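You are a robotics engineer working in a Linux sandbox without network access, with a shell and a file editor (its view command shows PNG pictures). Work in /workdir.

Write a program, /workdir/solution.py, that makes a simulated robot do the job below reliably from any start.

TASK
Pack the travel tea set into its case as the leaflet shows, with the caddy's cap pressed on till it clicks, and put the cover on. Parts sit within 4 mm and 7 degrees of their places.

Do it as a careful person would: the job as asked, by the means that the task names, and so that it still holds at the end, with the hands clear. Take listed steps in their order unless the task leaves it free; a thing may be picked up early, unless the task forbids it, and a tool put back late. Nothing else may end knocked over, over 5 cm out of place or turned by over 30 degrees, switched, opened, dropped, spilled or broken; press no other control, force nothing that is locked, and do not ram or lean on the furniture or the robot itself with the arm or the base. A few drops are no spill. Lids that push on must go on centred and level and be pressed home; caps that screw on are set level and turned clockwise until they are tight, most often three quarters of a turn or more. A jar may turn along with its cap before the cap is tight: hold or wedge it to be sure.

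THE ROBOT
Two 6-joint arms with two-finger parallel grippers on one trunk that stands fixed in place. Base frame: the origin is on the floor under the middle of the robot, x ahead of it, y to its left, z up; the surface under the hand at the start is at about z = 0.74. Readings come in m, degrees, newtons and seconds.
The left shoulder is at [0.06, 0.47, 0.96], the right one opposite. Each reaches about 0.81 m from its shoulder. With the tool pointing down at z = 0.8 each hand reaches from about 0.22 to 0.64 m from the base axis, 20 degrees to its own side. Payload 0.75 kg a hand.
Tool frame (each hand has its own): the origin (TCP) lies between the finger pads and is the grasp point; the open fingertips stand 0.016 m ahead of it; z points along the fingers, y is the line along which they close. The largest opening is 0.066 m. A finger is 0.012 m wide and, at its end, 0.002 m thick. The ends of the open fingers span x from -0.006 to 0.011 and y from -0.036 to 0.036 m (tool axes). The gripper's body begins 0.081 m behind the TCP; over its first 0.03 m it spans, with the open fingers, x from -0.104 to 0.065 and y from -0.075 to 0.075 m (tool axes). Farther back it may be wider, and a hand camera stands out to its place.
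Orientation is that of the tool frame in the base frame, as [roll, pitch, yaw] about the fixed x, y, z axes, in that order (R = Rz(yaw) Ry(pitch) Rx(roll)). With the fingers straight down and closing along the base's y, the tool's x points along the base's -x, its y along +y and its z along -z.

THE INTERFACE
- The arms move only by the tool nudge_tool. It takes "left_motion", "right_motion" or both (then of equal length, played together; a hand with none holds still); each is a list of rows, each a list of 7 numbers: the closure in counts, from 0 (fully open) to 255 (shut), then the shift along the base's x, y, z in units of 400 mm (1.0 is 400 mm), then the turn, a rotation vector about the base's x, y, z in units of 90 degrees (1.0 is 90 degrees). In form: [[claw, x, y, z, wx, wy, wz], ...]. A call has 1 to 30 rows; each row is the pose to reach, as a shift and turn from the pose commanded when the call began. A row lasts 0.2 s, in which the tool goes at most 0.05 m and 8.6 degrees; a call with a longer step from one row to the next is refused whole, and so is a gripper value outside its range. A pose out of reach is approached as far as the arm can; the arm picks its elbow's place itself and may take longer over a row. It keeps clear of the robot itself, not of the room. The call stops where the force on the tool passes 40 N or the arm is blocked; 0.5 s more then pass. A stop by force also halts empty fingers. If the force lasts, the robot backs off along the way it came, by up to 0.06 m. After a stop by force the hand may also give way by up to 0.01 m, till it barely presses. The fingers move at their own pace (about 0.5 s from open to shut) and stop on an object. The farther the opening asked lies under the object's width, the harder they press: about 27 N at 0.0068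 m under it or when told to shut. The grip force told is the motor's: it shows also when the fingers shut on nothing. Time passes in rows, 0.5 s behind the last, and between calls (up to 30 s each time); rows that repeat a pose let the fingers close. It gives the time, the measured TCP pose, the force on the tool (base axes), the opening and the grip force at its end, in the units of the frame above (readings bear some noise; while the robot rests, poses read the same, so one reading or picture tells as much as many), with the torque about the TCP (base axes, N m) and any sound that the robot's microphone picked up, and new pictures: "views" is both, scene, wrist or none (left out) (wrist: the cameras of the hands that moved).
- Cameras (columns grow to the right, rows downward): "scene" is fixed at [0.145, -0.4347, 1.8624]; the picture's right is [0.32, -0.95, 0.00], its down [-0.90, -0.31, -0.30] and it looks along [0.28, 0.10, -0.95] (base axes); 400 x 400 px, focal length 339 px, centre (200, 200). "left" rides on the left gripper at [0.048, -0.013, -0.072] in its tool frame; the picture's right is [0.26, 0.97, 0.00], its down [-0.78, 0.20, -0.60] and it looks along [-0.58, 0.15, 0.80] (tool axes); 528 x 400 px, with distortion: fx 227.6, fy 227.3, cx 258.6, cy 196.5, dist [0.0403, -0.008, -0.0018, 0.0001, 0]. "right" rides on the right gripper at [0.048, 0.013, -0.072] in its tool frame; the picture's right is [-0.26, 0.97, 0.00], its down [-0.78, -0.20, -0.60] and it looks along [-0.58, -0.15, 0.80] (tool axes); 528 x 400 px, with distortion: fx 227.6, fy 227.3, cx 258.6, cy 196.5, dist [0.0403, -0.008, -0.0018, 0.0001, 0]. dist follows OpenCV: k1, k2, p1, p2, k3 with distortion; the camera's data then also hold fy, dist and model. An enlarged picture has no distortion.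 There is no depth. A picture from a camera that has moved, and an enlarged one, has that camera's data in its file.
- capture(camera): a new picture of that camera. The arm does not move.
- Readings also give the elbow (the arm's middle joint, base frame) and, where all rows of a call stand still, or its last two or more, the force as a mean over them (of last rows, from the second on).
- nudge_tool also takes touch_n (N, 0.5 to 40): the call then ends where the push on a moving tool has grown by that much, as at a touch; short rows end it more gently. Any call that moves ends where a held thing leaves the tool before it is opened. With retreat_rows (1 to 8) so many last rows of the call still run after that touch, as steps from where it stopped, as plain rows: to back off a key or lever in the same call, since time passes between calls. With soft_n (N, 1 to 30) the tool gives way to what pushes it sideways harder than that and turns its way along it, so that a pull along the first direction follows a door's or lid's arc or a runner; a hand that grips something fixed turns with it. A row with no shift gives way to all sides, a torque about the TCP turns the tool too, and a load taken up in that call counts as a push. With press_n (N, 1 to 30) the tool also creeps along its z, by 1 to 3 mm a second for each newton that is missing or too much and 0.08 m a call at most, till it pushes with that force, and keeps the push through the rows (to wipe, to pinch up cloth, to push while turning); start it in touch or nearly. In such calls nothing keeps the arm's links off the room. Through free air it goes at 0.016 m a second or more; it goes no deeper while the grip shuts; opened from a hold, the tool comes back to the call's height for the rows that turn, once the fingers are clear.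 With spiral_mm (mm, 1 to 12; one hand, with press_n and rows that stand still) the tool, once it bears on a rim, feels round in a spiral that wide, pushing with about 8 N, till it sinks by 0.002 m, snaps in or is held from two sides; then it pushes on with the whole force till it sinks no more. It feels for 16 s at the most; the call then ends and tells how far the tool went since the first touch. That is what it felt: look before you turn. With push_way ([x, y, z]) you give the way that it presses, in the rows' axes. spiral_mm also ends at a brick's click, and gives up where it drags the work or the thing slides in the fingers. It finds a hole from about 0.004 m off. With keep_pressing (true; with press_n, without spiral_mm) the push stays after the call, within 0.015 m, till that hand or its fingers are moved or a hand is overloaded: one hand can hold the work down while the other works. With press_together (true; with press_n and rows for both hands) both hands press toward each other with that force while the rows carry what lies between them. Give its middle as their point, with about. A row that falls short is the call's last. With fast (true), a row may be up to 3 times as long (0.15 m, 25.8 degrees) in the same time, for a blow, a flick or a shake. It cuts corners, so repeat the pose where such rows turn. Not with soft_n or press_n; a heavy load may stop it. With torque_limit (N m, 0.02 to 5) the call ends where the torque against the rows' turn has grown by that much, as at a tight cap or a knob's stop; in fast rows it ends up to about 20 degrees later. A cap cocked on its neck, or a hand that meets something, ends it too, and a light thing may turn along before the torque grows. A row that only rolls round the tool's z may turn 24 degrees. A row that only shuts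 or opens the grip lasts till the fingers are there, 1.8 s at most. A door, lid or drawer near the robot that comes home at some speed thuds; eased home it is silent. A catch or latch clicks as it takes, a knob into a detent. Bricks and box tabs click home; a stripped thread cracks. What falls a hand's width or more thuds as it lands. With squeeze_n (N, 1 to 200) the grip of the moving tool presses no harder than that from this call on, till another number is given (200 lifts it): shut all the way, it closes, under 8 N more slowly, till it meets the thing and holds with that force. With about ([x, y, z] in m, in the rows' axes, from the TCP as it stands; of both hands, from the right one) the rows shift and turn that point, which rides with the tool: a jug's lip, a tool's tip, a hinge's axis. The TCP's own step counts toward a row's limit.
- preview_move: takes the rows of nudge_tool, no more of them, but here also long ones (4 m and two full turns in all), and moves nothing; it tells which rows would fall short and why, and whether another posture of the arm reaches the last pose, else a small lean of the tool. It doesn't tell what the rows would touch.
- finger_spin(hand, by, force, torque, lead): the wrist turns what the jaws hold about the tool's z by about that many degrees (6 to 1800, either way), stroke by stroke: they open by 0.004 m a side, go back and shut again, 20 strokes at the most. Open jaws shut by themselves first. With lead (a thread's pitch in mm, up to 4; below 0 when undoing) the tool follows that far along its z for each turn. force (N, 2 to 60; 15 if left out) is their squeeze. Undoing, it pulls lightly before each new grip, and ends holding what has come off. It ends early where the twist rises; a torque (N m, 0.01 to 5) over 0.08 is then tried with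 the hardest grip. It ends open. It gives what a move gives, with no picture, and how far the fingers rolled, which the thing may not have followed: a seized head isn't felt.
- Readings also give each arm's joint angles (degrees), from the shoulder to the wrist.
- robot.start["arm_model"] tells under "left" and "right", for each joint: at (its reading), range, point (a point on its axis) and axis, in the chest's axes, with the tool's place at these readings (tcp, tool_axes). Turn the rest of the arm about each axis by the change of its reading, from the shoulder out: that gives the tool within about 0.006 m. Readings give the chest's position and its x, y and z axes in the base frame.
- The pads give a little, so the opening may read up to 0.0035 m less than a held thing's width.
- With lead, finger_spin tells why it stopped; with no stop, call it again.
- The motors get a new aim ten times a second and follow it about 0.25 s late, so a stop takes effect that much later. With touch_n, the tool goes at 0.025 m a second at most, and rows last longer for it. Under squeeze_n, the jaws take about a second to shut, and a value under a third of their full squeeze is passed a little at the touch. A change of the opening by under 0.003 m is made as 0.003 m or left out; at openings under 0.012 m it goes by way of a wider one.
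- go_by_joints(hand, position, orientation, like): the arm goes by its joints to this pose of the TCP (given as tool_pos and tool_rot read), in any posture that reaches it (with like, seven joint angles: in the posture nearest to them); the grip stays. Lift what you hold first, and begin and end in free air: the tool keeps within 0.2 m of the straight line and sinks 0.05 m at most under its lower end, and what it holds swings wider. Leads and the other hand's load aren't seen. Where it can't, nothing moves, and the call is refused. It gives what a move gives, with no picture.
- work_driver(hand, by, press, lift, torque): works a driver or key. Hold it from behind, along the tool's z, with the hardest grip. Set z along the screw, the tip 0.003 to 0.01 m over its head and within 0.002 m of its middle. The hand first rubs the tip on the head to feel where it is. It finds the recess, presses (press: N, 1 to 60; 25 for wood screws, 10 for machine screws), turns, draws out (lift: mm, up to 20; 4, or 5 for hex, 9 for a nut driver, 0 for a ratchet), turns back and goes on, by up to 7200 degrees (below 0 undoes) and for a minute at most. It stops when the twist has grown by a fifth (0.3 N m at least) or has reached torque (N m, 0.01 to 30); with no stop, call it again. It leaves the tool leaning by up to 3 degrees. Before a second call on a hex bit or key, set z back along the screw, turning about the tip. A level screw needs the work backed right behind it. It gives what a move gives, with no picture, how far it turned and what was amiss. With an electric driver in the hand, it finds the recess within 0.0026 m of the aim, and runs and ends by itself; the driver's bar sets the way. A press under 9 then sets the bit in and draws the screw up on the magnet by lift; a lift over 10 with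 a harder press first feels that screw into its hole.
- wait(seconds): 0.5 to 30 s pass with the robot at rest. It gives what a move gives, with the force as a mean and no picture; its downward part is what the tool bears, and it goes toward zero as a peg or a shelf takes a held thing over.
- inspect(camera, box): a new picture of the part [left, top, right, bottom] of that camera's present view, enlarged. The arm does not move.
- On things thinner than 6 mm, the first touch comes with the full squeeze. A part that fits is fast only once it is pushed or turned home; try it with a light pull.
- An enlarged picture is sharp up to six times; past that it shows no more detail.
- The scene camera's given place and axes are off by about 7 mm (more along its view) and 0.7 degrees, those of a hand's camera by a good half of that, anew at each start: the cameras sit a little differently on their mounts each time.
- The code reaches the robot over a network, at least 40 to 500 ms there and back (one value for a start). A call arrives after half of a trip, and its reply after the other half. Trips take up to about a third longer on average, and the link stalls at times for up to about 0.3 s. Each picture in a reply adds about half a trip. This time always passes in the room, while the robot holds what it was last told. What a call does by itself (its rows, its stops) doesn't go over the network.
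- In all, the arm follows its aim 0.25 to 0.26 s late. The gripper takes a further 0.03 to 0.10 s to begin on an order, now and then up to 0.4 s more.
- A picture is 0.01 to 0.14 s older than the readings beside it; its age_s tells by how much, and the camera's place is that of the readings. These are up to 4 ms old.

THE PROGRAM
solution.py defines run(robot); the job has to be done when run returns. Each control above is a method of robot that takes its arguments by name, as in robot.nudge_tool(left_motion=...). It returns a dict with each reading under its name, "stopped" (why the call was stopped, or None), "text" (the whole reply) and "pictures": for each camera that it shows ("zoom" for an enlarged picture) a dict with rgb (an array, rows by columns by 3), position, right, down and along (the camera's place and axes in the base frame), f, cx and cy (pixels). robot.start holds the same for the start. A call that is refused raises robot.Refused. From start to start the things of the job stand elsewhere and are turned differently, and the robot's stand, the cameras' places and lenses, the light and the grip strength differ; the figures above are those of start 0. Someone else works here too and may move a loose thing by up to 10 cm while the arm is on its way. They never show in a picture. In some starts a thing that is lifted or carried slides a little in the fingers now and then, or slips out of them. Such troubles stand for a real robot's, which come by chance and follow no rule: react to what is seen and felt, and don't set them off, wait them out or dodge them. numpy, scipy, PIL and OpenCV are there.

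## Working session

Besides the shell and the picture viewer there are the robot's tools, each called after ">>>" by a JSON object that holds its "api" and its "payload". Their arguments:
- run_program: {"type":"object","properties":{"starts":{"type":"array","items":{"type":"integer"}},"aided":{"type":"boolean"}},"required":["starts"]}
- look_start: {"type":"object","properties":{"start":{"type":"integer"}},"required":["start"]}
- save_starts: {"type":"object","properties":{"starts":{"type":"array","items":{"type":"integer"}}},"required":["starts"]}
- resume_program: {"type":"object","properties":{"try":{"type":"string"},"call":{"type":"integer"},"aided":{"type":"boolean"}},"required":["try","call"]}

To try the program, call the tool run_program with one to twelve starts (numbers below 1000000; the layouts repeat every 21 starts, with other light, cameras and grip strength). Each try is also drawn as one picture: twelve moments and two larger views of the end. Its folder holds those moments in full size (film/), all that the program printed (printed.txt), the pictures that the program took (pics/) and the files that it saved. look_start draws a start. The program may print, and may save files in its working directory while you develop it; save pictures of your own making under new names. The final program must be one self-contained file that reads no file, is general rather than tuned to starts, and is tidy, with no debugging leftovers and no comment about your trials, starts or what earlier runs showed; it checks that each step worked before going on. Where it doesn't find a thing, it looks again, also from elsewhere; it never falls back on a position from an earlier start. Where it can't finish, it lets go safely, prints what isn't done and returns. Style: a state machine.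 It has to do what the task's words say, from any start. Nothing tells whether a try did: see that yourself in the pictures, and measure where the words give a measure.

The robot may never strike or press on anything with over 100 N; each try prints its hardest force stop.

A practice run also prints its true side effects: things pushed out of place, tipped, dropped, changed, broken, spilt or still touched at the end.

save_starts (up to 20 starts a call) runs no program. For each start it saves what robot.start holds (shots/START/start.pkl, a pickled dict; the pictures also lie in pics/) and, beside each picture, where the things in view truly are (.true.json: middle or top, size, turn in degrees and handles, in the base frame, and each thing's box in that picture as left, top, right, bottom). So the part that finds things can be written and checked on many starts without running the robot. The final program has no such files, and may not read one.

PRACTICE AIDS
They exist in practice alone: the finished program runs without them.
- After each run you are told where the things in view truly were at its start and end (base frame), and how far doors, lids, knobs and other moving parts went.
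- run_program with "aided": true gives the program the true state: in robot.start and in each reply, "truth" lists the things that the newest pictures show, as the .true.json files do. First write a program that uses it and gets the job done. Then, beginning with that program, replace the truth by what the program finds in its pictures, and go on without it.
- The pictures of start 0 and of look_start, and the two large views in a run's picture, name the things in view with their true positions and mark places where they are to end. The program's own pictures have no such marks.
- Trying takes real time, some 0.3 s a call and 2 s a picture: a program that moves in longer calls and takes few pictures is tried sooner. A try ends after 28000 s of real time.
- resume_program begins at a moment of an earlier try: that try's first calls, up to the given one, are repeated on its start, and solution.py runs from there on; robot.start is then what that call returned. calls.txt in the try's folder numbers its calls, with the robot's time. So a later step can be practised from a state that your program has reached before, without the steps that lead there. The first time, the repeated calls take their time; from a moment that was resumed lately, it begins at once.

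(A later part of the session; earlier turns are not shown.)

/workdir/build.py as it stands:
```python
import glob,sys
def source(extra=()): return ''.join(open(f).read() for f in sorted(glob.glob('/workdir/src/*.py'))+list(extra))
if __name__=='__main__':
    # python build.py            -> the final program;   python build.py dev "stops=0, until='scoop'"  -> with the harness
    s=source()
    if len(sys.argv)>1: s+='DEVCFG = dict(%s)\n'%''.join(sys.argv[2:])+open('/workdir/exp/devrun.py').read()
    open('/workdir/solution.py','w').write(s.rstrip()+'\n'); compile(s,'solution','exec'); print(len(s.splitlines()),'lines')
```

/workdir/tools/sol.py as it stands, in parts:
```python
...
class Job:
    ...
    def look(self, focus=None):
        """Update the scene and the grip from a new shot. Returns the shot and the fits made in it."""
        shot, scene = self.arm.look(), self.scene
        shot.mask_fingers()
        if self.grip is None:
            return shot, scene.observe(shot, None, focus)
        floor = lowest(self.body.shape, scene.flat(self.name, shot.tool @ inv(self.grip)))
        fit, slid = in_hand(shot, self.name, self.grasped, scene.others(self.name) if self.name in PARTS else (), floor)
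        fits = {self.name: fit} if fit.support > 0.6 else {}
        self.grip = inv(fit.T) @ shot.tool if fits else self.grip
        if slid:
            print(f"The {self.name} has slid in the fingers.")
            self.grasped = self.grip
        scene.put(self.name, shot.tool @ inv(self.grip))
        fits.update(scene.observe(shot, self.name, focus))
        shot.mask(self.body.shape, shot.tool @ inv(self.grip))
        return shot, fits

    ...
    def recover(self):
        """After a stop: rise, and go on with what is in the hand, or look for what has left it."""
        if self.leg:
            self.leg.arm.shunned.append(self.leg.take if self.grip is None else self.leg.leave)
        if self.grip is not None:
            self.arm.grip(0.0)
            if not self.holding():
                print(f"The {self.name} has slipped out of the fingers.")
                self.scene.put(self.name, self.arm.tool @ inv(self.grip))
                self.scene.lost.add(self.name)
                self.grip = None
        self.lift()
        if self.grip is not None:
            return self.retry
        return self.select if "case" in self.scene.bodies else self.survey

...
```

View /workdir/out/m1.png

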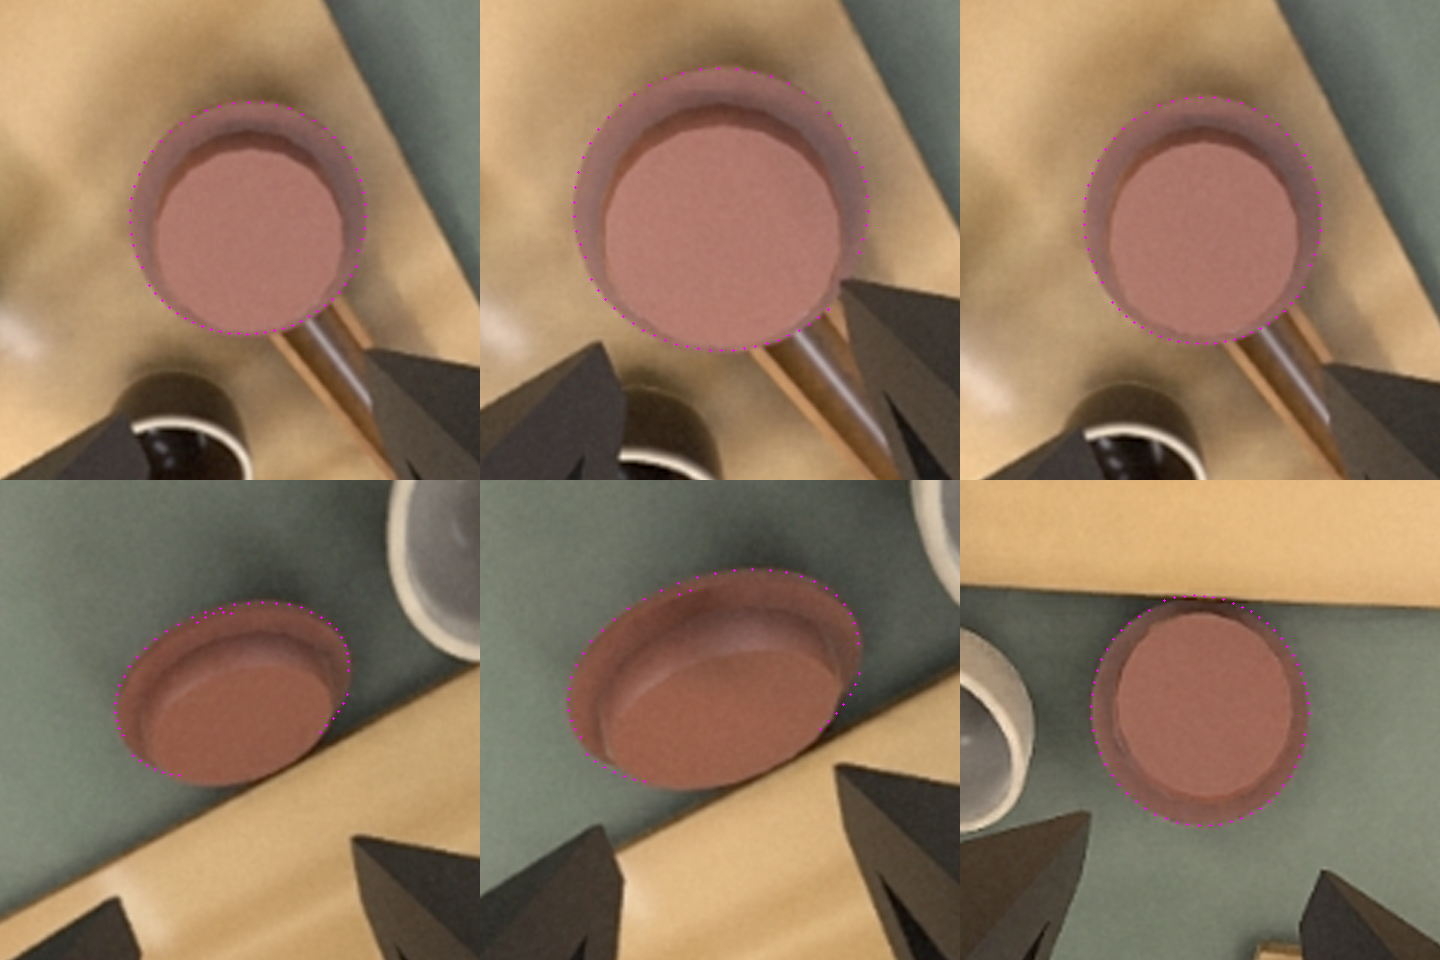

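```bash
cd /workdir; ls -d runs/0{32,33,34,35,38,39}_* | wc -l; cat runs/0{32,33,34,35,38,39}_*/printed.txt | grep -E 'slipped|slid' | sort | uniq -c; echo; for f in runs/0{32,33,34,35,38,39}_*/printed.txt; do n=$(grep -E 'slipped|slid' $f | sed 's/The //; s/ has slid in the fingers./~/; s/ has slipped out of the fingers./!/' | tr '\n' ' '); [ -n "$n" ] && echo "$(basename $(dirname $f) | sed 's/.*start//'): $n"; done | tr '\n' '|'; echo; grep -h 'DROP' runs/02[79]_*/trace.txt | sed -E 's/.*DROP [0-9]+ (.*) (lift|way|goal|seat) let.*-> (.*)/\1 \3/; s/\[\(\[.*\], ([0-9]+)\)\]/\1/' | sort | tr '\n' ';'
```

```text
65
      4 The black cup has slid in the fingers.
      4 The blue cup has slid in the fingers.
      3 The caddy has slid in the fingers.
      1 The caddy has slipped out of the fingers.
      3 The cap has slid in the fingers.
      4 The cap has slipped out of the fingers.
      7 The cover has slid in the fingers.
      2 The green cup has slid in the fingers.
      3 The infuser has slid in the fingers.
      3 The infuser has slipped out of the fingers.
      7 The lid has slid in the fingers.
      5 The pitcher has slid in the fingers.
      1 The pitcher has slipped out of the fingers.
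     11 The pot has slid in the fingers.
      3 The pot has slipped out of the fingers.
      9 The scoop has slid in the fingers.
      8 The white cup has slid in the fingers.
      1 The white cup has slipped out of the fingers.

312: pitcher~ |314: white cup~ black cup~ |316: white cup! |317: scoop~ scoop~ |319: green cup~ blue cup~ |320: white cup~ |321: white cup~ black cup~ lid~ |322: blue cup~ |323: blue cup~ caddy~ |325: scoop~ blue cup~ pitcher! |326: white cup~ white cup~ cap~ infuser~ infuser~ infuser~ |327: white cup~ |328: green cup~ caddy! pot! |329: pot~ |331: scoop~ |332: scoop~ pot! |333: pitcher~ lid~ |334: pitcher~ |335: white cup~ cover~ cover~ cover~ |336: scoop~ cap! cap! cap! cap! |338: scoop~ pot~ pot~ pot~ pot~ pot~ pot~ pitcher~ |340: caddy~ cover~ |341: pot! cover~ |344: scoop~ black cup~ lid~ lid~ |346: cap~ |348: scoop~ |351: lid~ |355: lid~ |360: cap~ |356: pitcher~ cover~ |357: infuser! |359: pot~ pot~ infuser! |361: caddy~ |362: black cup~ white cup~ |363: cover~ |366: pot~ lid~ |368: pot~ infuser! |
caddy 0;caddy 0;caddy 0;caddy 0;caddy 0;caddy 0;caddy 0;caddy 0;caddy 0;caddy 180;caddy 180;caddy 54;caddy 60;caddy 63;caddy 76;caddy 90;caddy 90;caddy 90;caddy 90;caddy 90;caddy 90;caddy 99;cover 0;cover 0;cover 0;cover 0;cover 11;infuser 0;infuser 0;infuser 0;infuser 0;infuser 0;infuser 0;infuser 0;infuser 0;infuser 14;infuser 15;infuser 180;infuser 180;infuser 32;infuser 81;infuser 81;pitcher 0;pitcher 0;pitcher 0;pitcher 0;pitcher 0;pitcher 0;pitcher 0;pitcher 0;pitcher 18;pitcher 31;pitcher 73;pitcher 87;pitcher 92;pitcher 92;pitcher 92;pitcher 92;pitcher 92;pitcher 92;pitcher 92;pitcher 92;pitcher 92;pot 0;pot 0;pot 0;pot 0;pot 0;pot 0;pot 0;pot 0;pot 0;pot 0;pot 0;pot 0;pot 0;pot 0;pot 14;pot 16;pot 16;pot 180;pot 180;pot 180;pot 27;pot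 6;
```

```bash
cd /workdir; python build.py dev 'steps=[["black cup","white cup","green cup"],["scoop"]], drop=["black cup","white cup","green cup","scoop"], modes=["lift","way","way","goal"], tilt=(35,60), cpu=700, wall=1500, blocked=9, stops=3'
```

```text
2209 lines
```

>>> {"api": "run_program", "payload": {"starts": [42,44,46,48,49,50,51,52,53,57,60,62], "aided": true}}

```text
start 42: the program ran to its end; ended at 684 s after 344 calls; force stops 0; side effects: none; picture: runs/043_start42/film.png
truly, at the start (base frame, m): fitted tea case middle [0.482, -0.362, 0.753], turned -105.0 degrees; clay brewing pot middle [0.676, 0.064, 0.763], turned 24.0 degrees; sharing pitcher middle [0.581, 0.1, 0.778], turned -126.0 degrees; sealed travel caddy middle [0.598, -0.131, 0.779], turned 46.0 degrees; tasting cup middle [0.433, -0.103, 0.765], turned 92.0 degrees; tasting cup middle [0.42, 0.062, 0.765], turned -90.0 degrees; tasting cup middle [0.313, -0.139, 0.765], turned -67.0 degrees; tasting cup middle [0.42, -0.03, 0.765], turned -90.0 degrees; steel infuser middle [0.5, -0.122, 0.766], turned -90.0 degrees; clay pot lid middle [0.5, 0.062, 0.761], turned -90.0 degrees; bamboo tea scoop middle [0.323, 0.012, 0.755], turned -25.0 degrees; bamboo case cover middle [0.473, -0.697, 0.8], turned 178.0 degrees; travel caddy cap middle [0.497, -0.012, 0.756], turned -4.0 degrees; tea ware board middle [0.46, -0.03, 0.744], turned -90.0 degrees; checked towel middle [0.394, 0.3, 0.762], its own corners [[0.302, 0.399, 0.771], [0.302, 0.193, 0.774], [0.489, 0.206, 0.746], [0.5, 0.417, 0.746]], 36% lying open; bamboo washing basket middle [0.5, 0.3, 0.777], turned -90.0 degrees
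truly, at the end (base frame, m): fitted tea case middle [0.482, -0.362, 0.753], turned -105.0 degrees; clay brewing pot middle [0.676, 0.064, 0.763], turned 24.0 degrees; sharing pitcher middle [0.581, 0.1, 0.778], turned -126.0 degrees; sealed travel caddy middle [0.598, -0.131, 0.779], turned 45.0 degrees; tasting cup middle [0.484, -0.258, 0.767], turned 80.0 degrees; tasting cup middle [0.42, 0.062, 0.765], turned -90.0 degrees; tasting cup middle [0.45, -0.388, 0.767], turned -2.0 degrees; tasting cup middle [0.434, -0.455, 0.767], turned -61.0 degrees; steel infuser middle [0.5, -0.122, 0.766], turned -90.0 degrees; clay pot lid middle [0.5, 0.062, 0.761], turned -90.0 degrees; bamboo tea scoop middle [0.414, -0.343, 0.768], turned -105.0 degrees; bamboo case cover middle [0.473, -0.697, 0.8], turned 178.0 degrees; travel caddy cap middle [0.497, -0.012, 0.756], turned -4.0 degrees
341 finish scoop w=33.9 f=[-0.1  0.3 -6.3]
END calls=345 t=684 cpu=83 wall=923 left: ['blue cup', 'pot', 'pitcher', 'caddy', 'cap', 'infuser', 'lid', 'cover'] {'blocked': 5, ('search', 'black cup'): 2, ('search', 'green cup'): 2, 'white cup': 3, ('search', 'white cup'): 4, 'scoop': 3, ('searc

start 44: the program ran to its end; ended at 595 s after 272 calls; force stops 0; side effects: none; picture: runs/043_start44/film.png
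truly, at the start (base frame, m): fitted tea case middle [0.48, -0.354, 0.753], turned -86.0 degrees; clay brewing pot middle [0.58, -0.03, 0.771], turned -90.0 degrees; sharing pitcher middle [0.652, -0.014, 0.77], turned -96.0 degrees; sealed travel caddy middle [0.58, -0.122, 0.779], turned -90.0 degrees; tasting cup middle [0.292, -0.198, 0.757], turned -115.0 degrees; tasting cup middle [0.404, 0.052, 0.765], turned 140.0 degrees; tasting cup middle [0.34, -0.122, 0.765], turned -90.0 degrees; tasting cup middle [0.42, -0.03, 0.765], turned -90.0 degrees; steel infuser middle [0.585, 0.069, 0.766], turned -144.0 degrees; clay pot lid middle [0.5, 0.062, 0.761], turned -90.0 degrees; bamboo tea scoop middle [0.34, 0.02, 0.755], turned -90.0 degrees; bamboo case cover middle [0.451, -0.704, 0.8], turned -54.0 degrees; travel caddy cap middle [0.5, -0.03, 0.756], turned -90.0 degrees; tea ware board middle [0.46, -0.03, 0.744], turned -90.0 degrees; checked towel middle [0.394, 0.3, 0.762], its own corners [[0.302, 0.399, 0.771], [0.302, 0.193, 0.774], [0.489, 0.206, 0.746], [0.5, 0.417, 0.746]], 36% lying open; bamboo washing basket middle [0.5, 0.3, 0.777], turned -90.0 degrees
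truly, at the end (base frame, m): fitted tea case middle [0.48, -0.354, 0.753], turned -86.0 degrees; clay brewing pot middle [0.58, -0.03, 0.771], turned -90.0 degrees; sharing pitcher middle [0.652, -0.014, 0.77], turned -96.0 degrees; sealed travel caddy middle [0.58, -0.122, 0.779], turned -90.0 degrees; tasting cup middle [0.45, -0.254, 0.767], turned -169.0 degrees; tasting cup middle [0.404, 0.052, 0.765], turned 140.0 degrees; tasting cup middle [0.458, -0.388, 0.767], turned 37.0 degrees; tasting cup middle [0.463, -0.458, 0.767], turned -107.0 degrees; steel infuser middle [0.585, 0.069, 0.766], turned -144.0 degrees; clay pot lid middle [0.5, 0.062, 0.761], turned -90.0 degrees; bamboo tea scoop middle [0.437, -0.187, 0.747], turned 4.0 degrees; bamboo case cover middle [0.451, -0.704, 0.8], turned -54.0 degrees; travel caddy cap middle [0.5, -0.03, 0.756], turned -90.0 degrees
270 finish scoop w=65.9 f=[-10.8  -5.7  -1.1]
END calls=273 t=595 cpu=107 wall=824 left: ['scoop', 'blue cup', 'pot', 'pitcher', 'caddy', 'cap', 'infuser', 'lid', 'cover'] {'blocked': 5, ('search', 'white cup'): 2, ('search', 'green cup'): 2, ('search', 'black cup'): 2, 'scoop': 8, ('search', 's

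start 46: the program ran to its end; ended at 536 s after 265 calls; force stops 0; side effects: none; picture: runs/043_start46/film.png
truly, at the start (base frame, m): fitted tea case middle [0.508, -0.169, 0.753], turned -88.0 degrees; clay brewing pot middle [0.595, 0.181, 0.771], turned 164.0 degrees; sharing pitcher middle [0.58, 0.262, 0.778], turned -90.0 degrees; sealed travel caddy middle [0.676, 0.256, 0.771], turned -121.0 degrees; tasting cup middle [0.413, 0.091, 0.765], turned 30.0 degrees; tasting cup middle [0.42, 0.262, 0.765], turned -90.0 degrees; tasting cup middle [0.304, 0.042, 0.765], turned -174.0 degrees; tasting cup middle [0.42, 0.17, 0.765], turned -90.0 degrees; steel infuser middle [0.583, 0.083, 0.766], turned -166.0 degrees; clay pot lid middle [0.5, 0.262, 0.761], turned -90.0 degrees; bamboo tea scoop middle [0.347, 0.194, 0.755], turned -97.0 degrees; bamboo case cover middle [0.451, -0.509, 0.8], turned 42.0 degrees; travel caddy cap middle [0.5, 0.17, 0.756], turned -90.0 degrees; tea ware board middle [0.46, 0.17, 0.744], turned -90.0 degrees; checked towel middle [0.394, 0.5, 0.762], its own corners [[0.302, 0.599, 0.771], [0.302, 0.393, 0.774], [0.489, 0.406, 0.746], [0.5, 0.617, 0.746]], 36% lying open; bamboo washing basket middle [0.5, 0.5, 0.777], turned -90.0 degrees
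truly, at the end (base frame, m): fitted tea case middle [0.508, -0.169, 0.753], turned -88.0 degrees; clay brewing pot middle [0.595, 0.181, 0.771], turned 164.0 degrees; sealed travel caddy middle [0.676, 0.256, 0.771], turned -121.0 degrees; tasting cup middle [0.479, -0.069, 0.767], turned 16.0 degrees; tasting cup middle [0.42, 0.262, 0.765], turned -90.0 degrees; tasting cup middle [0.485, -0.203, 0.767], turned -82.0 degrees; tasting cup middle [0.488, -0.271, 0.767], turned -125.0 degrees; steel infuser middle [0.583, 0.083, 0.766], turned -166.0 degrees; clay pot lid middle [0.5, 0.262, 0.761], turned -90.0 degrees; bamboo tea scoop middle [0.434, -0.172, 0.768], turned -88.0 degrees; bamboo case cover middle [0.451, -0.509, 0.8], turned 42.0 degrees; checked towel middle [0.394, 0.5, 0.762], its own corners [[0.302, 0.599, 0.771], [0.302, 0.393, 0.774], [0.489, 0.406, 0.746], [0.5, 0.617, 0.746]], 36% lying open; bamboo washing basket middle [0.5, 0.5, 0.777], turned -90.0 degrees; red t-shirt middle [0.599, 0.508, 0.783], its own corners (two of the hem, then the upper outer ends) [[0.518, 0.519, 0.747], [0.607, 0.534, 0.746], [0.618, 0.407, 0.746], [0.545, 0.583, 0.747]], the middle of its top edge [0.687, 0.447, 0.747], 16% lying open
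262 finish scoop w=33.9 f=[ 0.6 -0.6 -5.4]
END calls=266 t=536 cpu=68 wall=680 left: ['blue cup', 'pot', 'pitcher', 'caddy', 'cap', 'infuser', 'lid', 'cover'] {'blocked': 4, ('search', 'white cup'): 2, ('search', 'green cup'): 2, ('search', 'black cup'): 2, 'scoop': 3, ('search', 'scoop'): 2}

start 48: the program ran to its end; ended at 634 s after 332 calls; force stops 0; side effects: none; picture: runs/043_start48/film.png
truly, at the start (base frame, m): fitted tea case middle [0.505, -0.137, 0.753], turned -93.0 degrees; clay brewing pot middle [0.674, 0.12, 0.763], turned -159.0 degrees; sharing pitcher middle [0.61, 0.303, 0.778], turned -147.0 degrees; sealed travel caddy middle [0.673, 0.217, 0.771], turned -109.0 degrees; tasting cup middle [0.442, 0.071, 0.765], turned 151.0 degrees; tasting cup middle [0.42, 0.262, 0.765], turned -90.0 degrees; tasting cup middle [0.349, 0.126, 0.765], turned -79.0 degrees; tasting cup middle [0.42, 0.17, 0.765], turned -90.0 degrees; steel infuser middle [0.536, 0.069, 0.766], turned -122.0 degrees; clay pot lid middle [0.5, 0.262, 0.761], turned -90.0 degrees; bamboo tea scoop middle [0.309, 0.243, 0.755], turned 54.0 degrees; bamboo case cover middle [0.443, -0.489, 0.8], turned -16.0 degrees; travel caddy cap middle [0.488, 0.183, 0.756], turned -67.0 degrees; tea ware board middle [0.46, 0.17, 0.744], turned -90.0 degrees; checked towel middle [0.394, 0.5, 0.762], its own corners [[0.302, 0.599, 0.771], [0.302, 0.393, 0.774], [0.489, 0.406, 0.746], [0.5, 0.617, 0.746]], 36% lying open; bamboo washing basket middle [0.5, 0.5, 0.777], turned -90.0 degrees
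truly, at the end (base frame, m): fitted tea case middle [0.505, -0.137, 0.753], turned -93.0 degrees; clay brewing pot middle [0.674, 0.12, 0.763], turned -159.0 degrees; sharing pitcher middle [0.61, 0.303, 0.778], turned -147.0 degrees; sealed travel caddy middle [0.673, 0.217, 0.771], turned -109.0 degrees; tasting cup middle [0.486, -0.033, 0.767], turned -163.0 degrees; tasting cup middle [0.42, 0.262, 0.765], turned -90.0 degrees; tasting cup middle [0.479, -0.169, 0.767], turned -85.0 degrees; tasting cup middle [0.476, -0.237, 0.767], turned -72.0 degrees; steel infuser middle [0.536, 0.069, 0.766], turned -122.0 degrees; clay pot lid middle [0.5, 0.262, 0.761], turned -90.0 degrees; bamboo tea scoop middle [0.434, -0.133, 0.768], turned 87.0 degrees; bamboo case cover middle [0.443, -0.489, 0.8], turned -16.0 degrees; travel caddy cap middle [0.488, 0.183, 0.756], turned -67.0 degrees; checked towel middle [0.394, 0.5, 0.762], its own corners [[0.302, 0.599, 0.771], [0.302, 0.393, 0.774], [0.489, 0.406, 0.746], [0.5, 0.617, 0.746]], 36% lying open; bamboo washing basket middle [0.5, 0.5, 0.777], turned -90.0 degrees
329 finish scoop w=33.7 f=[-0.2  0.7 -5.6]
END calls=333 t=634 cpu=79 wall=816 left: ['blue cup', 'pot', 'pitcher', 'caddy', 'cap', 'infuser', 'lid', 'cover'] {'green cup': 3, 'blocked': 4, ('search', 'green cup'): 2, ('search', 'white cup'): 2, 'black cup': 4, ('search', 'black cup'): 4, ('s

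start 49: the program ran to its end; ended at 750 s after 275 calls; force stops 0; side effects: none; picture: runs/043_start49/film.png
truly, at the start (base frame, m): fitted tea case middle [0.475, -0.103, 0.753], turned 171.0 degrees; clay brewing pot middle [0.58, 0.27, 0.771], turned -90.0 degrees; sharing pitcher middle [0.679, 0.386, 0.77], turned -147.0 degrees; sealed travel caddy middle [0.58, 0.178, 0.779], turned -90.0 degrees; tasting cup middle [0.501, 0.146, 0.765], turned 47.0 degrees; tasting cup middle [0.42, 0.362, 0.765], turned -90.0 degrees; tasting cup middle [0.582, 0.111, 0.757], turned -107.0 degrees; tasting cup middle [0.392, 0.294, 0.765], turned 103.0 degrees; steel infuser middle [0.671, 0.292, 0.758], turned -163.0 degrees; clay pot lid middle [0.494, 0.337, 0.761], turned 145.0 degrees; bamboo tea scoop middle [0.34, 0.32, 0.755], turned -90.0 degrees; bamboo case cover middle [0.475, -0.45, 0.8], turned -117.0 degrees; travel caddy cap middle [0.508, 0.227, 0.756], turned -98.0 degrees; tea ware board middle [0.46, 0.27, 0.744], turned -90.0 degrees; checked towel middle [0.394, 0.6, 0.762], its own corners [[0.302, 0.699, 0.771], [0.302, 0.493, 0.774], [0.489, 0.506, 0.746], [0.5, 0.717, 0.746]], 36% lying open
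truly, at the end (base frame, m): fitted tea case middle [0.475, -0.103, 0.753], turned 171.0 degrees; clay brewing pot middle [0.58, 0.27, 0.771], turned -90.0 degrees; sharing pitcher middle [0.679, 0.386, 0.77], turned -147.0 degrees; sealed travel caddy middle [0.58, 0.178, 0.779], turned -90.0 degrees; tasting cup middle [0.579, -0.096, 0.767], turned -110.0 degrees; tasting cup middle [0.42, 0.362, 0.765], turned -90.0 degrees; tasting cup middle [0.445, -0.074, 0.767], turned -83.0 degrees; tasting cup middle [0.338, 0.113, 0.76], turned -175.0 degrees; steel infuser middle [0.671, 0.292, 0.758], turned -163.0 degrees; clay pot lid middle [0.494, 0.337, 0.761], turned 145.0 degrees; bamboo tea scoop middle [0.34, 0.32, 0.755], turned -90.0 degrees; bamboo case cover middle [0.475, -0.45, 0.8], turned -117.0 degrees; travel caddy cap middle [0.508, 0.227, 0.756], turned -98.0 degrees; checked towel middle [0.394, 0.6, 0.762], its own corners [[0.302, 0.699, 0.771], [0.302, 0.493, 0.774], [0.489, 0.506, 0.746], [0.5, 0.717, 0.746]], 36% lying open; bamboo washing basket middle [0.5, 0.6, 0.777], turned -90.0 degrees; red t-shirt middle [0.599, 0.608, 0.783], its own corners (two of the hem, then the upper outer ends) [[0.518, 0.619, 0.747], [0.607, 0.634, 0.746], [0.618, 0.507, 0.746], [0.545, 0.683, 0.747]], the middle of its top edge [0.687, 0.547, 0.747], 16% lying open
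272 finish black cup w=58.0 f=[14.1  9.5 -3.2]
END calls=276 t=750 cpu=200 wall=1062 left: ['scoop', 'blue cup', 'black cup', 'pot', 'pitcher', 'caddy', 'cap', 'infuser', 'lid', 'cover'] {'black cup': 7, 'blocked': 3, ('search', 'black cup'): 6, ('search', 'white cup'): 2, ('search', 'green cup')

start 50: the program ran to its end; ended at 803 s after 350 calls; force stops 0; side effects: none; picture: runs/043_start50/film.png
truly, at the start (base frame, m): fitted tea case middle [0.504, -0.164, 0.753], turned -90.0 degrees; clay brewing pot middle [0.58, 0.17, 0.771], turned -90.0 degrees; sharing pitcher middle [0.676, 0.252, 0.77], turned 112.0 degrees; sealed travel caddy middle [0.664, 0.147, 0.771], turned -158.0 degrees; tasting cup middle [0.472, 0.076, 0.765], turned -153.0 degrees; tasting cup middle [0.42, 0.262, 0.765], turned -90.0 degrees; tasting cup middle [0.316, 0.102, 0.765], turned -65.0 degrees; tasting cup middle [0.4, 0.193, 0.765], turned -91.0 degrees; steel infuser middle [0.55, 0.078, 0.766], turned -20.0 degrees; clay pot lid middle [0.533, 0.266, 0.761], turned -39.0 degrees; bamboo tea scoop middle [0.34, 0.22, 0.755], turned -90.0 degrees; bamboo case cover middle [0.537, -0.52, 0.8], turned -160.0 degrees; travel caddy cap middle [0.464, 0.157, 0.756], turned 94.0 degrees; tea ware board middle [0.46, 0.17, 0.744], turned -90.0 degrees; checked towel middle [0.394, 0.5, 0.762], its own corners [[0.302, 0.599, 0.771], [0.302, 0.393, 0.774], [0.489, 0.406, 0.746], [0.5, 0.617, 0.746]], 36% lying open; bamboo washing basket middle [0.5, 0.5, 0.777], turned -90.0 degrees
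truly, at the end (base frame, m): fitted tea case middle [0.504, -0.164, 0.753], turned -90.0 degrees; clay brewing pot middle [0.58, 0.17, 0.771], turned -90.0 degrees; sharing pitcher middle [0.676, 0.252, 0.77], turned 112.0 degrees; sealed travel caddy middle [0.664, 0.147, 0.771], turned -158.0 degrees; tasting cup middle [0.482, -0.063, 0.767], turned 157.0 degrees; tasting cup middle [0.42, 0.262, 0.765], turned -90.0 degrees; tasting cup middle [0.482, -0.198, 0.767], turned -109.0 degrees; tasting cup middle [0.479, -0.266, 0.767], turned -135.0 degrees; steel infuser middle [0.55, 0.078, 0.766], turned -20.0 degrees; clay pot lid middle [0.533, 0.266, 0.761], turned -39.0 degrees; bamboo tea scoop middle [0.435, -0.164, 0.768], turned 90.0 degrees; bamboo case cover middle [0.537, -0.52, 0.8], turned -160.0 degrees; travel caddy cap middle [0.464, 0.157, 0.756], turned 94.0 degrees; checked towel middle [0.394, 0.5, 0.762], its own corners [[0.302, 0.599, 0.771], [0.302, 0.393, 0.774], [0.489, 0.406, 0.746], [0.5, 0.617, 0.746]], 36% lying open; bamboo washing basket middle [0.5, 0.5, 0.777], turned -90.0 degrees
347 finish scoop w=33.9 f=[-0.7 -1.8 -5.5]
END calls=351 t=802 cpu=103 wall=992 left: ['blue cup', 'pot', 'pitcher', 'caddy', 'cap', 'infuser', 'lid', 'cover'] {'white cup': 3, 'blocked': 4, ('search', 'white cup'): 2, 'green cup': 3, ('search', 'green cup'): 2, ('search', 'black cup'): 2, 's

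start 51: the program ran to its end; ended at 850 s after 380 calls; force stops 0; side effects: none; picture: runs/043_start51/film.png
truly, at the start (base frame, m): fitted tea case middle [0.474, -0.21, 0.753], turned 76.0 degrees; clay brewing pot middle [0.58, 0.17, 0.771], turned -90.0 degrees; sharing pitcher middle [0.678, 0.205, 0.77], turned -24.0 degrees; sealed travel caddy middle [0.601, 0.093, 0.779], turned -128.0 degrees; tasting cup middle [0.42, 0.078, 0.765], turned -90.0 degrees; tasting cup middle [0.392, 0.244, 0.765], turned -59.0 degrees; tasting cup middle [0.348, 0.117, 0.765], turned -92.0 degrees; tasting cup middle [0.573, 0.261, 0.765], turned 8.0 degrees; steel infuser middle [0.499, 0.1, 0.766], turned -15.0 degrees; clay pot lid middle [0.5, 0.262, 0.761], turned -90.0 degrees; bamboo tea scoop middle [0.31, 0.233, 0.755], turned 111.0 degrees; bamboo case cover middle [0.482, -0.553, 0.8], turned 17.0 degrees; travel caddy cap middle [0.5, 0.17, 0.756], turned -90.0 degrees; tea ware board middle [0.46, 0.17, 0.744], turned -90.0 degrees; checked towel middle [0.394, 0.5, 0.762], its own corners [[0.302, 0.599, 0.771], [0.302, 0.393, 0.774], [0.489, 0.406, 0.746], [0.5, 0.617, 0.746]], 36% lying open; bamboo washing basket middle [0.5, 0.5, 0.777], turned -90.0 degrees
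truly, at the end (base frame, m): fitted tea case middle [0.474, -0.21, 0.753], turned 76.0 degrees; clay brewing pot middle [0.58, 0.17, 0.771], turned -90.0 degrees; sharing pitcher middle [0.678, 0.205, 0.77], turned -24.0 degrees; sealed travel caddy middle [0.601, 0.093, 0.779], turned -128.0 degrees; tasting cup middle [0.472, -0.314, 0.767], turned 59.0 degrees; tasting cup middle [0.392, 0.244, 0.765], turned -59.0 degrees; tasting cup middle [0.506, -0.182, 0.767], turned -7.0 degrees; tasting cup middle [0.522, -0.116, 0.767], turned 49.0 degrees; steel infuser middle [0.499, 0.1, 0.766], turned -15.0 degrees; clay pot lid middle [0.5, 0.262, 0.761], turned -90.0 degrees; bamboo tea scoop middle [0.544, -0.227, 0.768], turned 76.0 degrees; bamboo case cover middle [0.482, -0.553, 0.8], turned 17.0 degrees; travel caddy cap middle [0.5, 0.17, 0.756], turned -90.0 degrees; checked towel middle [0.394, 0.5, 0.762], its own corners [[0.302, 0.599, 0.771], [0.302, 0.393, 0.774], [0.489, 0.406, 0.746], [0.5, 0.617, 0.746]], 36% lying open; bamboo washing basket middle [0.5, 0.5, 0.777], turned -90.0 degrees; red t-shirt middle [0.599, 0.507, 0.783], its own corners (two of the hem, then the upper outer ends) [[0.518, 0.519, 0.747], [0.607, 0.534, 0.746], [0.618, 0.407, 0.746], [0.545, 0.583, 0.747]], the middle of its top edge [0.687, 0.447, 0.747], 16% lying open
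377 finish scoop w=33.9 f=[-1.1  0.1 -5.6]
END calls=381 t=850 cpu=209 wall=1131 left: ['blue cup', 'pot', 'pitcher', 'caddy', 'cap', 'infuser', 'lid', 'cover'] {'blocked': 4, ('search', 'white cup'): 2, 'green cup': 4, ('search', 'green cup'): 2, 'black cup': 3, ('search', 'black cup'): 4, '

start 52: the program ran to its end; ended at 527 s after 240 calls; force stops 0; side effects: none; picture: runs/043_start52/film.png
truly, at the start (base frame, m): fitted tea case middle [0.514, -0.263, 0.753], turned -84.0 degrees; clay brewing pot middle [0.576, 0.065, 0.771], turned -90.0 degrees; sharing pitcher middle [0.637, 0.148, 0.774], turned -148.0 degrees; sealed travel caddy middle [0.523, -0.017, 0.779], turned -176.0 degrees; tasting cup middle [0.416, 0.011, 0.765], turned 163.0 degrees; tasting cup middle [0.417, 0.158, 0.765], turned -90.0 degrees; tasting cup middle [0.315, -0.072, 0.765], turned -145.0 degrees; tasting cup middle [0.39, 0.088, 0.765], turned -83.0 degrees; steel infuser middle [0.664, 0.066, 0.758], turned -171.0 degrees; clay pot lid middle [0.497, 0.158, 0.761], turned -90.0 degrees; bamboo tea scoop middle [0.337, 0.117, 0.755], turned -90.0 degrees; bamboo case cover middle [0.48, -0.651, 0.8], turned 170.0 degrees; travel caddy cap middle [0.496, 0.066, 0.756], turned -90.0 degrees; tea ware board middle [0.456, 0.066, 0.744], turned -90.0 degrees; travel tea set leaflet middle [0.805, -0.266, 0.873], turned -92.0 degrees; checked towel middle [0.394, 0.4, 0.762], its own corners [[0.302, 0.499, 0.771], [0.302, 0.293, 0.774], [0.489, 0.306, 0.746], [0.5, 0.517, 0.746]], 36% lying open
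truly, at the end (base frame, m): fitted tea case middle [0.514, -0.263, 0.753], turned -84.0 degrees; clay brewing pot middle [0.576, 0.065, 0.771], turned -90.0 degrees; sharing pitcher middle [0.637, 0.148, 0.774], turned -148.0 degrees; sealed travel caddy middle [0.523, -0.017, 0.779], turned -176.0 degrees; tasting cup middle [0.478, -0.165, 0.767], turned 132.0 degrees; tasting cup middle [0.417, 0.158, 0.765], turned -90.0 degrees; tasting cup middle [0.493, -0.3, 0.767], turned -17.0 degrees; tasting cup middle [0.501, -0.367, 0.767], turned -95.0 degrees; steel infuser middle [0.664, 0.066, 0.758], turned -171.0 degrees; clay pot lid middle [0.497, 0.158, 0.761], turned -90.0 degrees; bamboo tea scoop middle [0.441, -0.272, 0.768], turned -83.0 degrees; bamboo case cover middle [0.48, -0.651, 0.8], turned 170.0 degrees; travel caddy cap middle [0.496, 0.066, 0.756], turned -90.0 degrees; checked towel middle [0.394, 0.4, 0.762], its own corners [[0.302, 0.499, 0.771], [0.302, 0.293, 0.774], [0.489, 0.306, 0.746], [0.5, 0.517, 0.746]], 36% lying open
237 finish scoop w=34.1 f=[ 2.7  1.4 -5.3]
END calls=241 t=527 cpu=119 wall=726 left: ['blue cup', 'pot', 'pitcher', 'caddy', 'cap', 'infuser', 'lid', 'cover'] {'white cup': 5, 'blocked': 4, ('search', 'white cup'): 2, ('search', 'green cup'): 2, ('search', 'black cup'): 2, ('search', 'scoop'

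start 53: the program ran to its end; ended at 844 s after 400 calls; force stops 0; side effects: none; picture: runs/043_start53/film.png
truly, at the start (base frame, m): fitted tea case middle [0.524, -0.156, 0.753], turned -88.0 degrees; clay brewing pot middle [0.675, 0.198, 0.763], turned -104.0 degrees; sharing pitcher middle [0.638, 0.277, 0.774], turned -85.0 degrees; sealed travel caddy middle [0.58, 0.078, 0.779], turned -90.0 degrees; tasting cup middle [0.411, 0.087, 0.765], turned -85.0 degrees; tasting cup middle [0.42, 0.262, 0.765], turned -90.0 degrees; tasting cup middle [0.307, 0.012, 0.76], turned -14.0 degrees; tasting cup middle [0.42, 0.17, 0.765], turned -90.0 degrees; steel infuser middle [0.49, 0.071, 0.766], turned 167.0 degrees; clay pot lid middle [0.5, 0.262, 0.761], turned -90.0 degrees; bamboo tea scoop middle [0.303, 0.237, 0.755], turned -46.0 degrees; bamboo case cover middle [0.483, -0.489, 0.8], turned -98.0 degrees; travel caddy cap middle [0.5, 0.17, 0.756], turned -90.0 degrees; tea ware board middle [0.46, 0.17, 0.744], turned -90.0 degrees; checked towel middle [0.394, 0.5, 0.762], its own corners [[0.302, 0.599, 0.771], [0.302, 0.393, 0.774], [0.489, 0.406, 0.746], [0.5, 0.617, 0.746]], 36% lying open
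truly, at the end (base frame, m): fitted tea case middle [0.524, -0.157, 0.753], turned -88.0 degrees; clay brewing pot middle [0.675, 0.198, 0.763], turned -104.0 degrees; sealed travel caddy middle [0.58, 0.078, 0.779], turned -90.0 degrees; tasting cup middle [0.497, -0.054, 0.767], turned 153.0 degrees; tasting cup middle [0.42, 0.262, 0.765], turned -90.0 degrees; tasting cup middle [0.5, -0.191, 0.767], turned 176.0 degrees; tasting cup middle [0.502, -0.26, 0.767], turned 157.0 degrees; steel infuser middle [0.49, 0.071, 0.766], turned 167.0 degrees; clay pot lid middle [0.5, 0.262, 0.761], turned -90.0 degrees; bamboo tea scoop middle [0.451, -0.159, 0.768], turned -87.0 degrees; bamboo case cover middle [0.483, -0.489, 0.8], turned -98.0 degrees; travel caddy cap middle [0.5, 0.17, 0.756], turned -90.0 degrees; checked towel middle [0.394, 0.5, 0.762], its own corners [[0.302, 0.599, 0.771], [0.302, 0.393, 0.774], [0.489, 0.406, 0.746], [0.5, 0.617, 0.746]], 36% lying open; bamboo washing basket middle [0.5, 0.5, 0.777], turned -90.0 degrees
397 finish scoop w=33.8 f=[ 1.1  0.6 -5.7]
END calls=401 t=844 cpu=203 wall=1174 left: ['blue cup', 'pot', 'pitcher', 'caddy', 'cap', 'infuser', 'lid', 'cover'] {'white cup': 4, 'blocked': 4, ('search', 'white cup'): 2, 'green cup': 3, ('search', 'green cup'): 2, 'black cup': 3, ('search', 'b

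start 57: the program ran to its end; ended at 667 s after 255 calls; force stops 0; side effects: none; picture: runs/043_start57/film.png
truly, at the start (base frame, m): fitted tea case middle [0.491, -0.148, 0.753], turned -85.0 degrees; clay brewing pot middle [0.677, 0.278, 0.763], turned -23.0 degrees; sharing pitcher middle [0.58, 0.262, 0.778], turned -90.0 degrees; sealed travel caddy middle [0.654, 0.199, 0.771], turned 0.0 degrees; tasting cup middle [0.42, 0.078, 0.765], turned -90.0 degrees; tasting cup middle [0.389, 0.245, 0.765], turned -173.0 degrees; tasting cup middle [0.347, 0.06, 0.765], turned 132.0 degrees; tasting cup middle [0.465, 0.175, 0.765], turned 50.0 degrees; steel infuser middle [0.5, 0.078, 0.766], turned -90.0 degrees; clay pot lid middle [0.5, 0.262, 0.761], turned -90.0 degrees; bamboo tea scoop middle [0.308, 0.245, 0.755], turned 108.0 degrees; bamboo case cover middle [0.498, -0.524, 0.8], turned -95.0 degrees; travel caddy cap middle [0.574, 0.141, 0.756], turned -177.0 degrees; tea ware board middle [0.46, 0.17, 0.744], turned -90.0 degrees; checked towel middle [0.394, 0.5, 0.762], its own corners [[0.302, 0.599, 0.771], [0.302, 0.393, 0.774], [0.489, 0.406, 0.746], [0.5, 0.617, 0.746]], 36% lying open; bamboo washing basket middle [0.5, 0.5, 0.777], turned -90.0 degrees
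truly, at the end (base frame, m): fitted tea case middle [0.491, -0.148, 0.753], turned -85.0 degrees; clay brewing pot middle [0.677, 0.278, 0.763], turned -23.0 degrees; sharing pitcher middle [0.58, 0.262, 0.778], turned -90.0 degrees; sealed travel caddy middle [0.654, 0.199, 0.771], turned 0.0 degrees; tasting cup middle [0.459, -0.049, 0.767], turned -130.0 degrees; tasting cup middle [0.389, 0.245, 0.765], turned -173.0 degrees; tasting cup middle [0.469, -0.183, 0.767], turned -10.0 degrees; tasting cup middle [0.299, -0.074, 0.76], turned -162.0 degrees; steel infuser middle [0.5, 0.078, 0.766], turned -90.0 degrees; clay pot lid middle [0.5, 0.262, 0.761], turned -90.0 degrees; bamboo tea scoop middle [0.308, 0.245, 0.755], turned 108.0 degrees; bamboo case cover middle [0.498, -0.524, 0.8], turned -95.0 degrees; travel caddy cap middle [0.574, 0.141, 0.756], turned -177.0 degrees; checked towel middle [0.394, 0.5, 0.762], its own corners [[0.302, 0.599, 0.771], [0.302, 0.393, 0.774], [0.489, 0.406, 0.746], [0.5, 0.617, 0.746]], 36% lying open; bamboo washing basket middle [0.5, 0.5, 0.777], turned -90.0 degrees
253 finish black cup w=63.0 f=[2.8 1.  0.9]
END calls=256 t=666 cpu=153 wall=880 left: ['scoop', 'blue cup', 'black cup', 'pot', 'pitcher', 'caddy', 'cap', 'infuser', 'lid', 'cover'] {'blocked': 3, ('search', 'white cup'): 2, ('search', 'green cup'): 2, 'black cup': 4, ('search', 'black cup'):

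start 60: the program ran to its end; ended at 872 s after 340 calls; force stops 0; side effects: none; picture: runs/043_start60/film.png
truly, at the start (base frame, m): fitted tea case middle [0.49, -0.145, 0.753], turned -90.0 degrees; clay brewing pot middle [0.58, 0.17, 0.771], turned -90.0 degrees; sharing pitcher middle [0.635, 0.265, 0.775], turned -158.0 degrees; sealed travel caddy middle [0.672, 0.162, 0.771], turned 58.0 degrees; tasting cup middle [0.324, -0.004, 0.757], turned 51.0 degrees; tasting cup middle [0.42, 0.262, 0.765], turned -90.0 degrees; tasting cup middle [0.387, 0.076, 0.765], turned 16.0 degrees; tasting cup middle [0.397, 0.174, 0.765], turned 107.0 degrees; steel infuser middle [0.492, 0.092, 0.766], turned 120.0 degrees; clay pot lid middle [0.497, 0.245, 0.761], turned 28.0 degrees; bamboo tea scoop middle [0.303, 0.199, 0.755], turned 42.0 degrees; bamboo case cover middle [0.456, -0.489, 0.8], turned -47.0 degrees; travel caddy cap middle [0.5, 0.17, 0.756], turned -90.0 degrees; tea ware board middle [0.46, 0.17, 0.744], turned -90.0 degrees
truly, at the end (base frame, m): fitted tea case middle [0.49, -0.145, 0.753], turned -90.0 degrees; clay brewing pot middle [0.58, 0.17, 0.771], turned -90.0 degrees; sharing pitcher middle [0.635, 0.265, 0.775], turned -158.0 degrees; sealed travel caddy middle [0.672, 0.162, 0.771], turned 58.0 degrees; tasting cup middle [0.467, -0.043, 0.767], turned -108.0 degrees; tasting cup middle [0.42, 0.262, 0.765], turned -90.0 degrees; tasting cup middle [0.467, -0.178, 0.767], turned 52.0 degrees; tasting cup middle [0.289, -0.048, 0.76], turned 155.0 degrees; steel infuser middle [0.492, 0.092, 0.766], turned 120.0 degrees; clay pot lid middle [0.497, 0.245, 0.761], turned 28.0 degrees; bamboo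 tea scoop middle [0.303, 0.199, 0.755], turned 42.0 degrees; bamboo case cover middle [0.456, -0.489, 0.8], turned -47.0 degrees; travel caddy cap middle [0.5, 0.17, 0.756], turned -90.0 degrees; checked towel middle [0.394, 0.5, 0.762], its own corners [[0.302, 0.599, 0.771], [0.302, 0.393, 0.774], [0.489, 0.406, 0.746], [0.5, 0.617, 0.746]], 36% lying open; bamboo washing basket middle [0.5, 0.5, 0.777], turned -90.0 degrees
337 finish black cup w=63.0 f=[1.9 2.7 2.6]
END calls=341 t=872 cpu=189 wall=1061 left: ['scoop', 'blue cup', 'black cup', 'pot', 'pitcher', 'caddy', 'cap', 'infuser', 'lid', 'cover'] {'blocked': 3, ('search', 'green cup'): 2, 'white cup': 3, ('search', 'white cup'): 2, ('search', 'black cup')

start 62: the program ran to its end; ended at 959 s after 407 calls; force stops 0; side effects: none; picture: runs/043_start62/film.png
truly, at the start (base frame, m): fitted tea case middle [0.499, -0.145, 0.753], turned -91.0 degrees; clay brewing pot middle [0.576, 0.074, 0.771], turned -100.0 degrees; sharing pitcher middle [0.591, 0.279, 0.778], turned -20.0 degrees; sealed travel caddy middle [0.677, 0.197, 0.771], turned -111.0 degrees; tasting cup middle [0.42, 0.078, 0.765], turned -90.0 degrees; tasting cup middle [0.42, 0.262, 0.765], turned -90.0 degrees; tasting cup middle [0.298, 0.015, 0.761], turned -68.0 degrees; tasting cup middle [0.42, 0.17, 0.765], turned -90.0 degrees; steel infuser middle [0.579, 0.191, 0.766], turned -144.0 degrees; clay pot lid middle [0.5, 0.262, 0.761], turned -90.0 degrees; bamboo tea scoop middle [0.317, 0.202, 0.755], turned 38.0 degrees; bamboo case cover middle [0.483, -0.548, 0.8], turned -139.0 degrees; travel caddy cap middle [0.5, 0.17, 0.756], turned -90.0 degrees; tea ware board middle [0.46, 0.17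, 0.744], turned -90.0 degrees; checked towel middle [0.394, 0.5, 0.762], its own corners [[0.302, 0.599, 0.771], [0.302, 0.393, 0.774], [0.489, 0.406, 0.746], [0.5, 0.617, 0.746]], 36% lying open; bamboo washing basket middle [0.5, 0.5, 0.777], turned -90.0 degrees
truly, at the end (base frame, m): fitted tea case middle [0.499, -0.145, 0.753], turned -91.0 degrees; clay brewing pot middle [0.576, 0.074, 0.771], turned -100.0 degrees; sharing pitcher middle [0.591, 0.279, 0.778], turned -20.0 degrees; sealed travel caddy middle [0.677, 0.197, 0.771], turned -111.0 degrees; tasting cup middle [0.478, -0.042, 0.767], turned 3.0 degrees; tasting cup middle [0.42, 0.262, 0.765], turned -90.0 degrees; tasting cup middle [0.474, -0.178, 0.767], turned -126.0 degrees; tasting cup middle [0.473, -0.247, 0.767], turned -75.0 degrees; steel infuser middle [0.579, 0.191, 0.766], turned -144.0 degrees; clay pot lid middle [0.5, 0.262, 0.761], turned -90.0 degrees; bamboo tea scoop middle [0.428, -0.145, 0.768], turned -91.0 degrees; bamboo case cover middle [0.483, -0.548, 0.8], turned -139.0 degrees; travel caddy cap middle [0.5, 0.17, 0.756], turned -90.0 degrees; checked towel middle [0.394, 0.5, 0.762], its own corners [[0.302, 0.599, 0.771], [0.302, 0.393, 0.774], [0.489, 0.406, 0.746], [0.5, 0.617, 0.746]], 36% lying open; bamboo washing basket middle [0.5, 0.5, 0.777], turned -90.0 degrees
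404 finish scoop w=34.0 f=[ 0.1  1.3 -6.4]
END calls=408 t=958 cpu=177 wall=1184 left: ['blue cup', 'pot', 'pitcher', 'caddy', 'cap', 'infuser', 'lid', 'cover'] {'blocked': 5, ('search', 'white cup'): 2, ('search', 'green cup'): 2, 'black cup': 4, ('search', 'black cup'): 6, 'scoop': 4, ('sea
```

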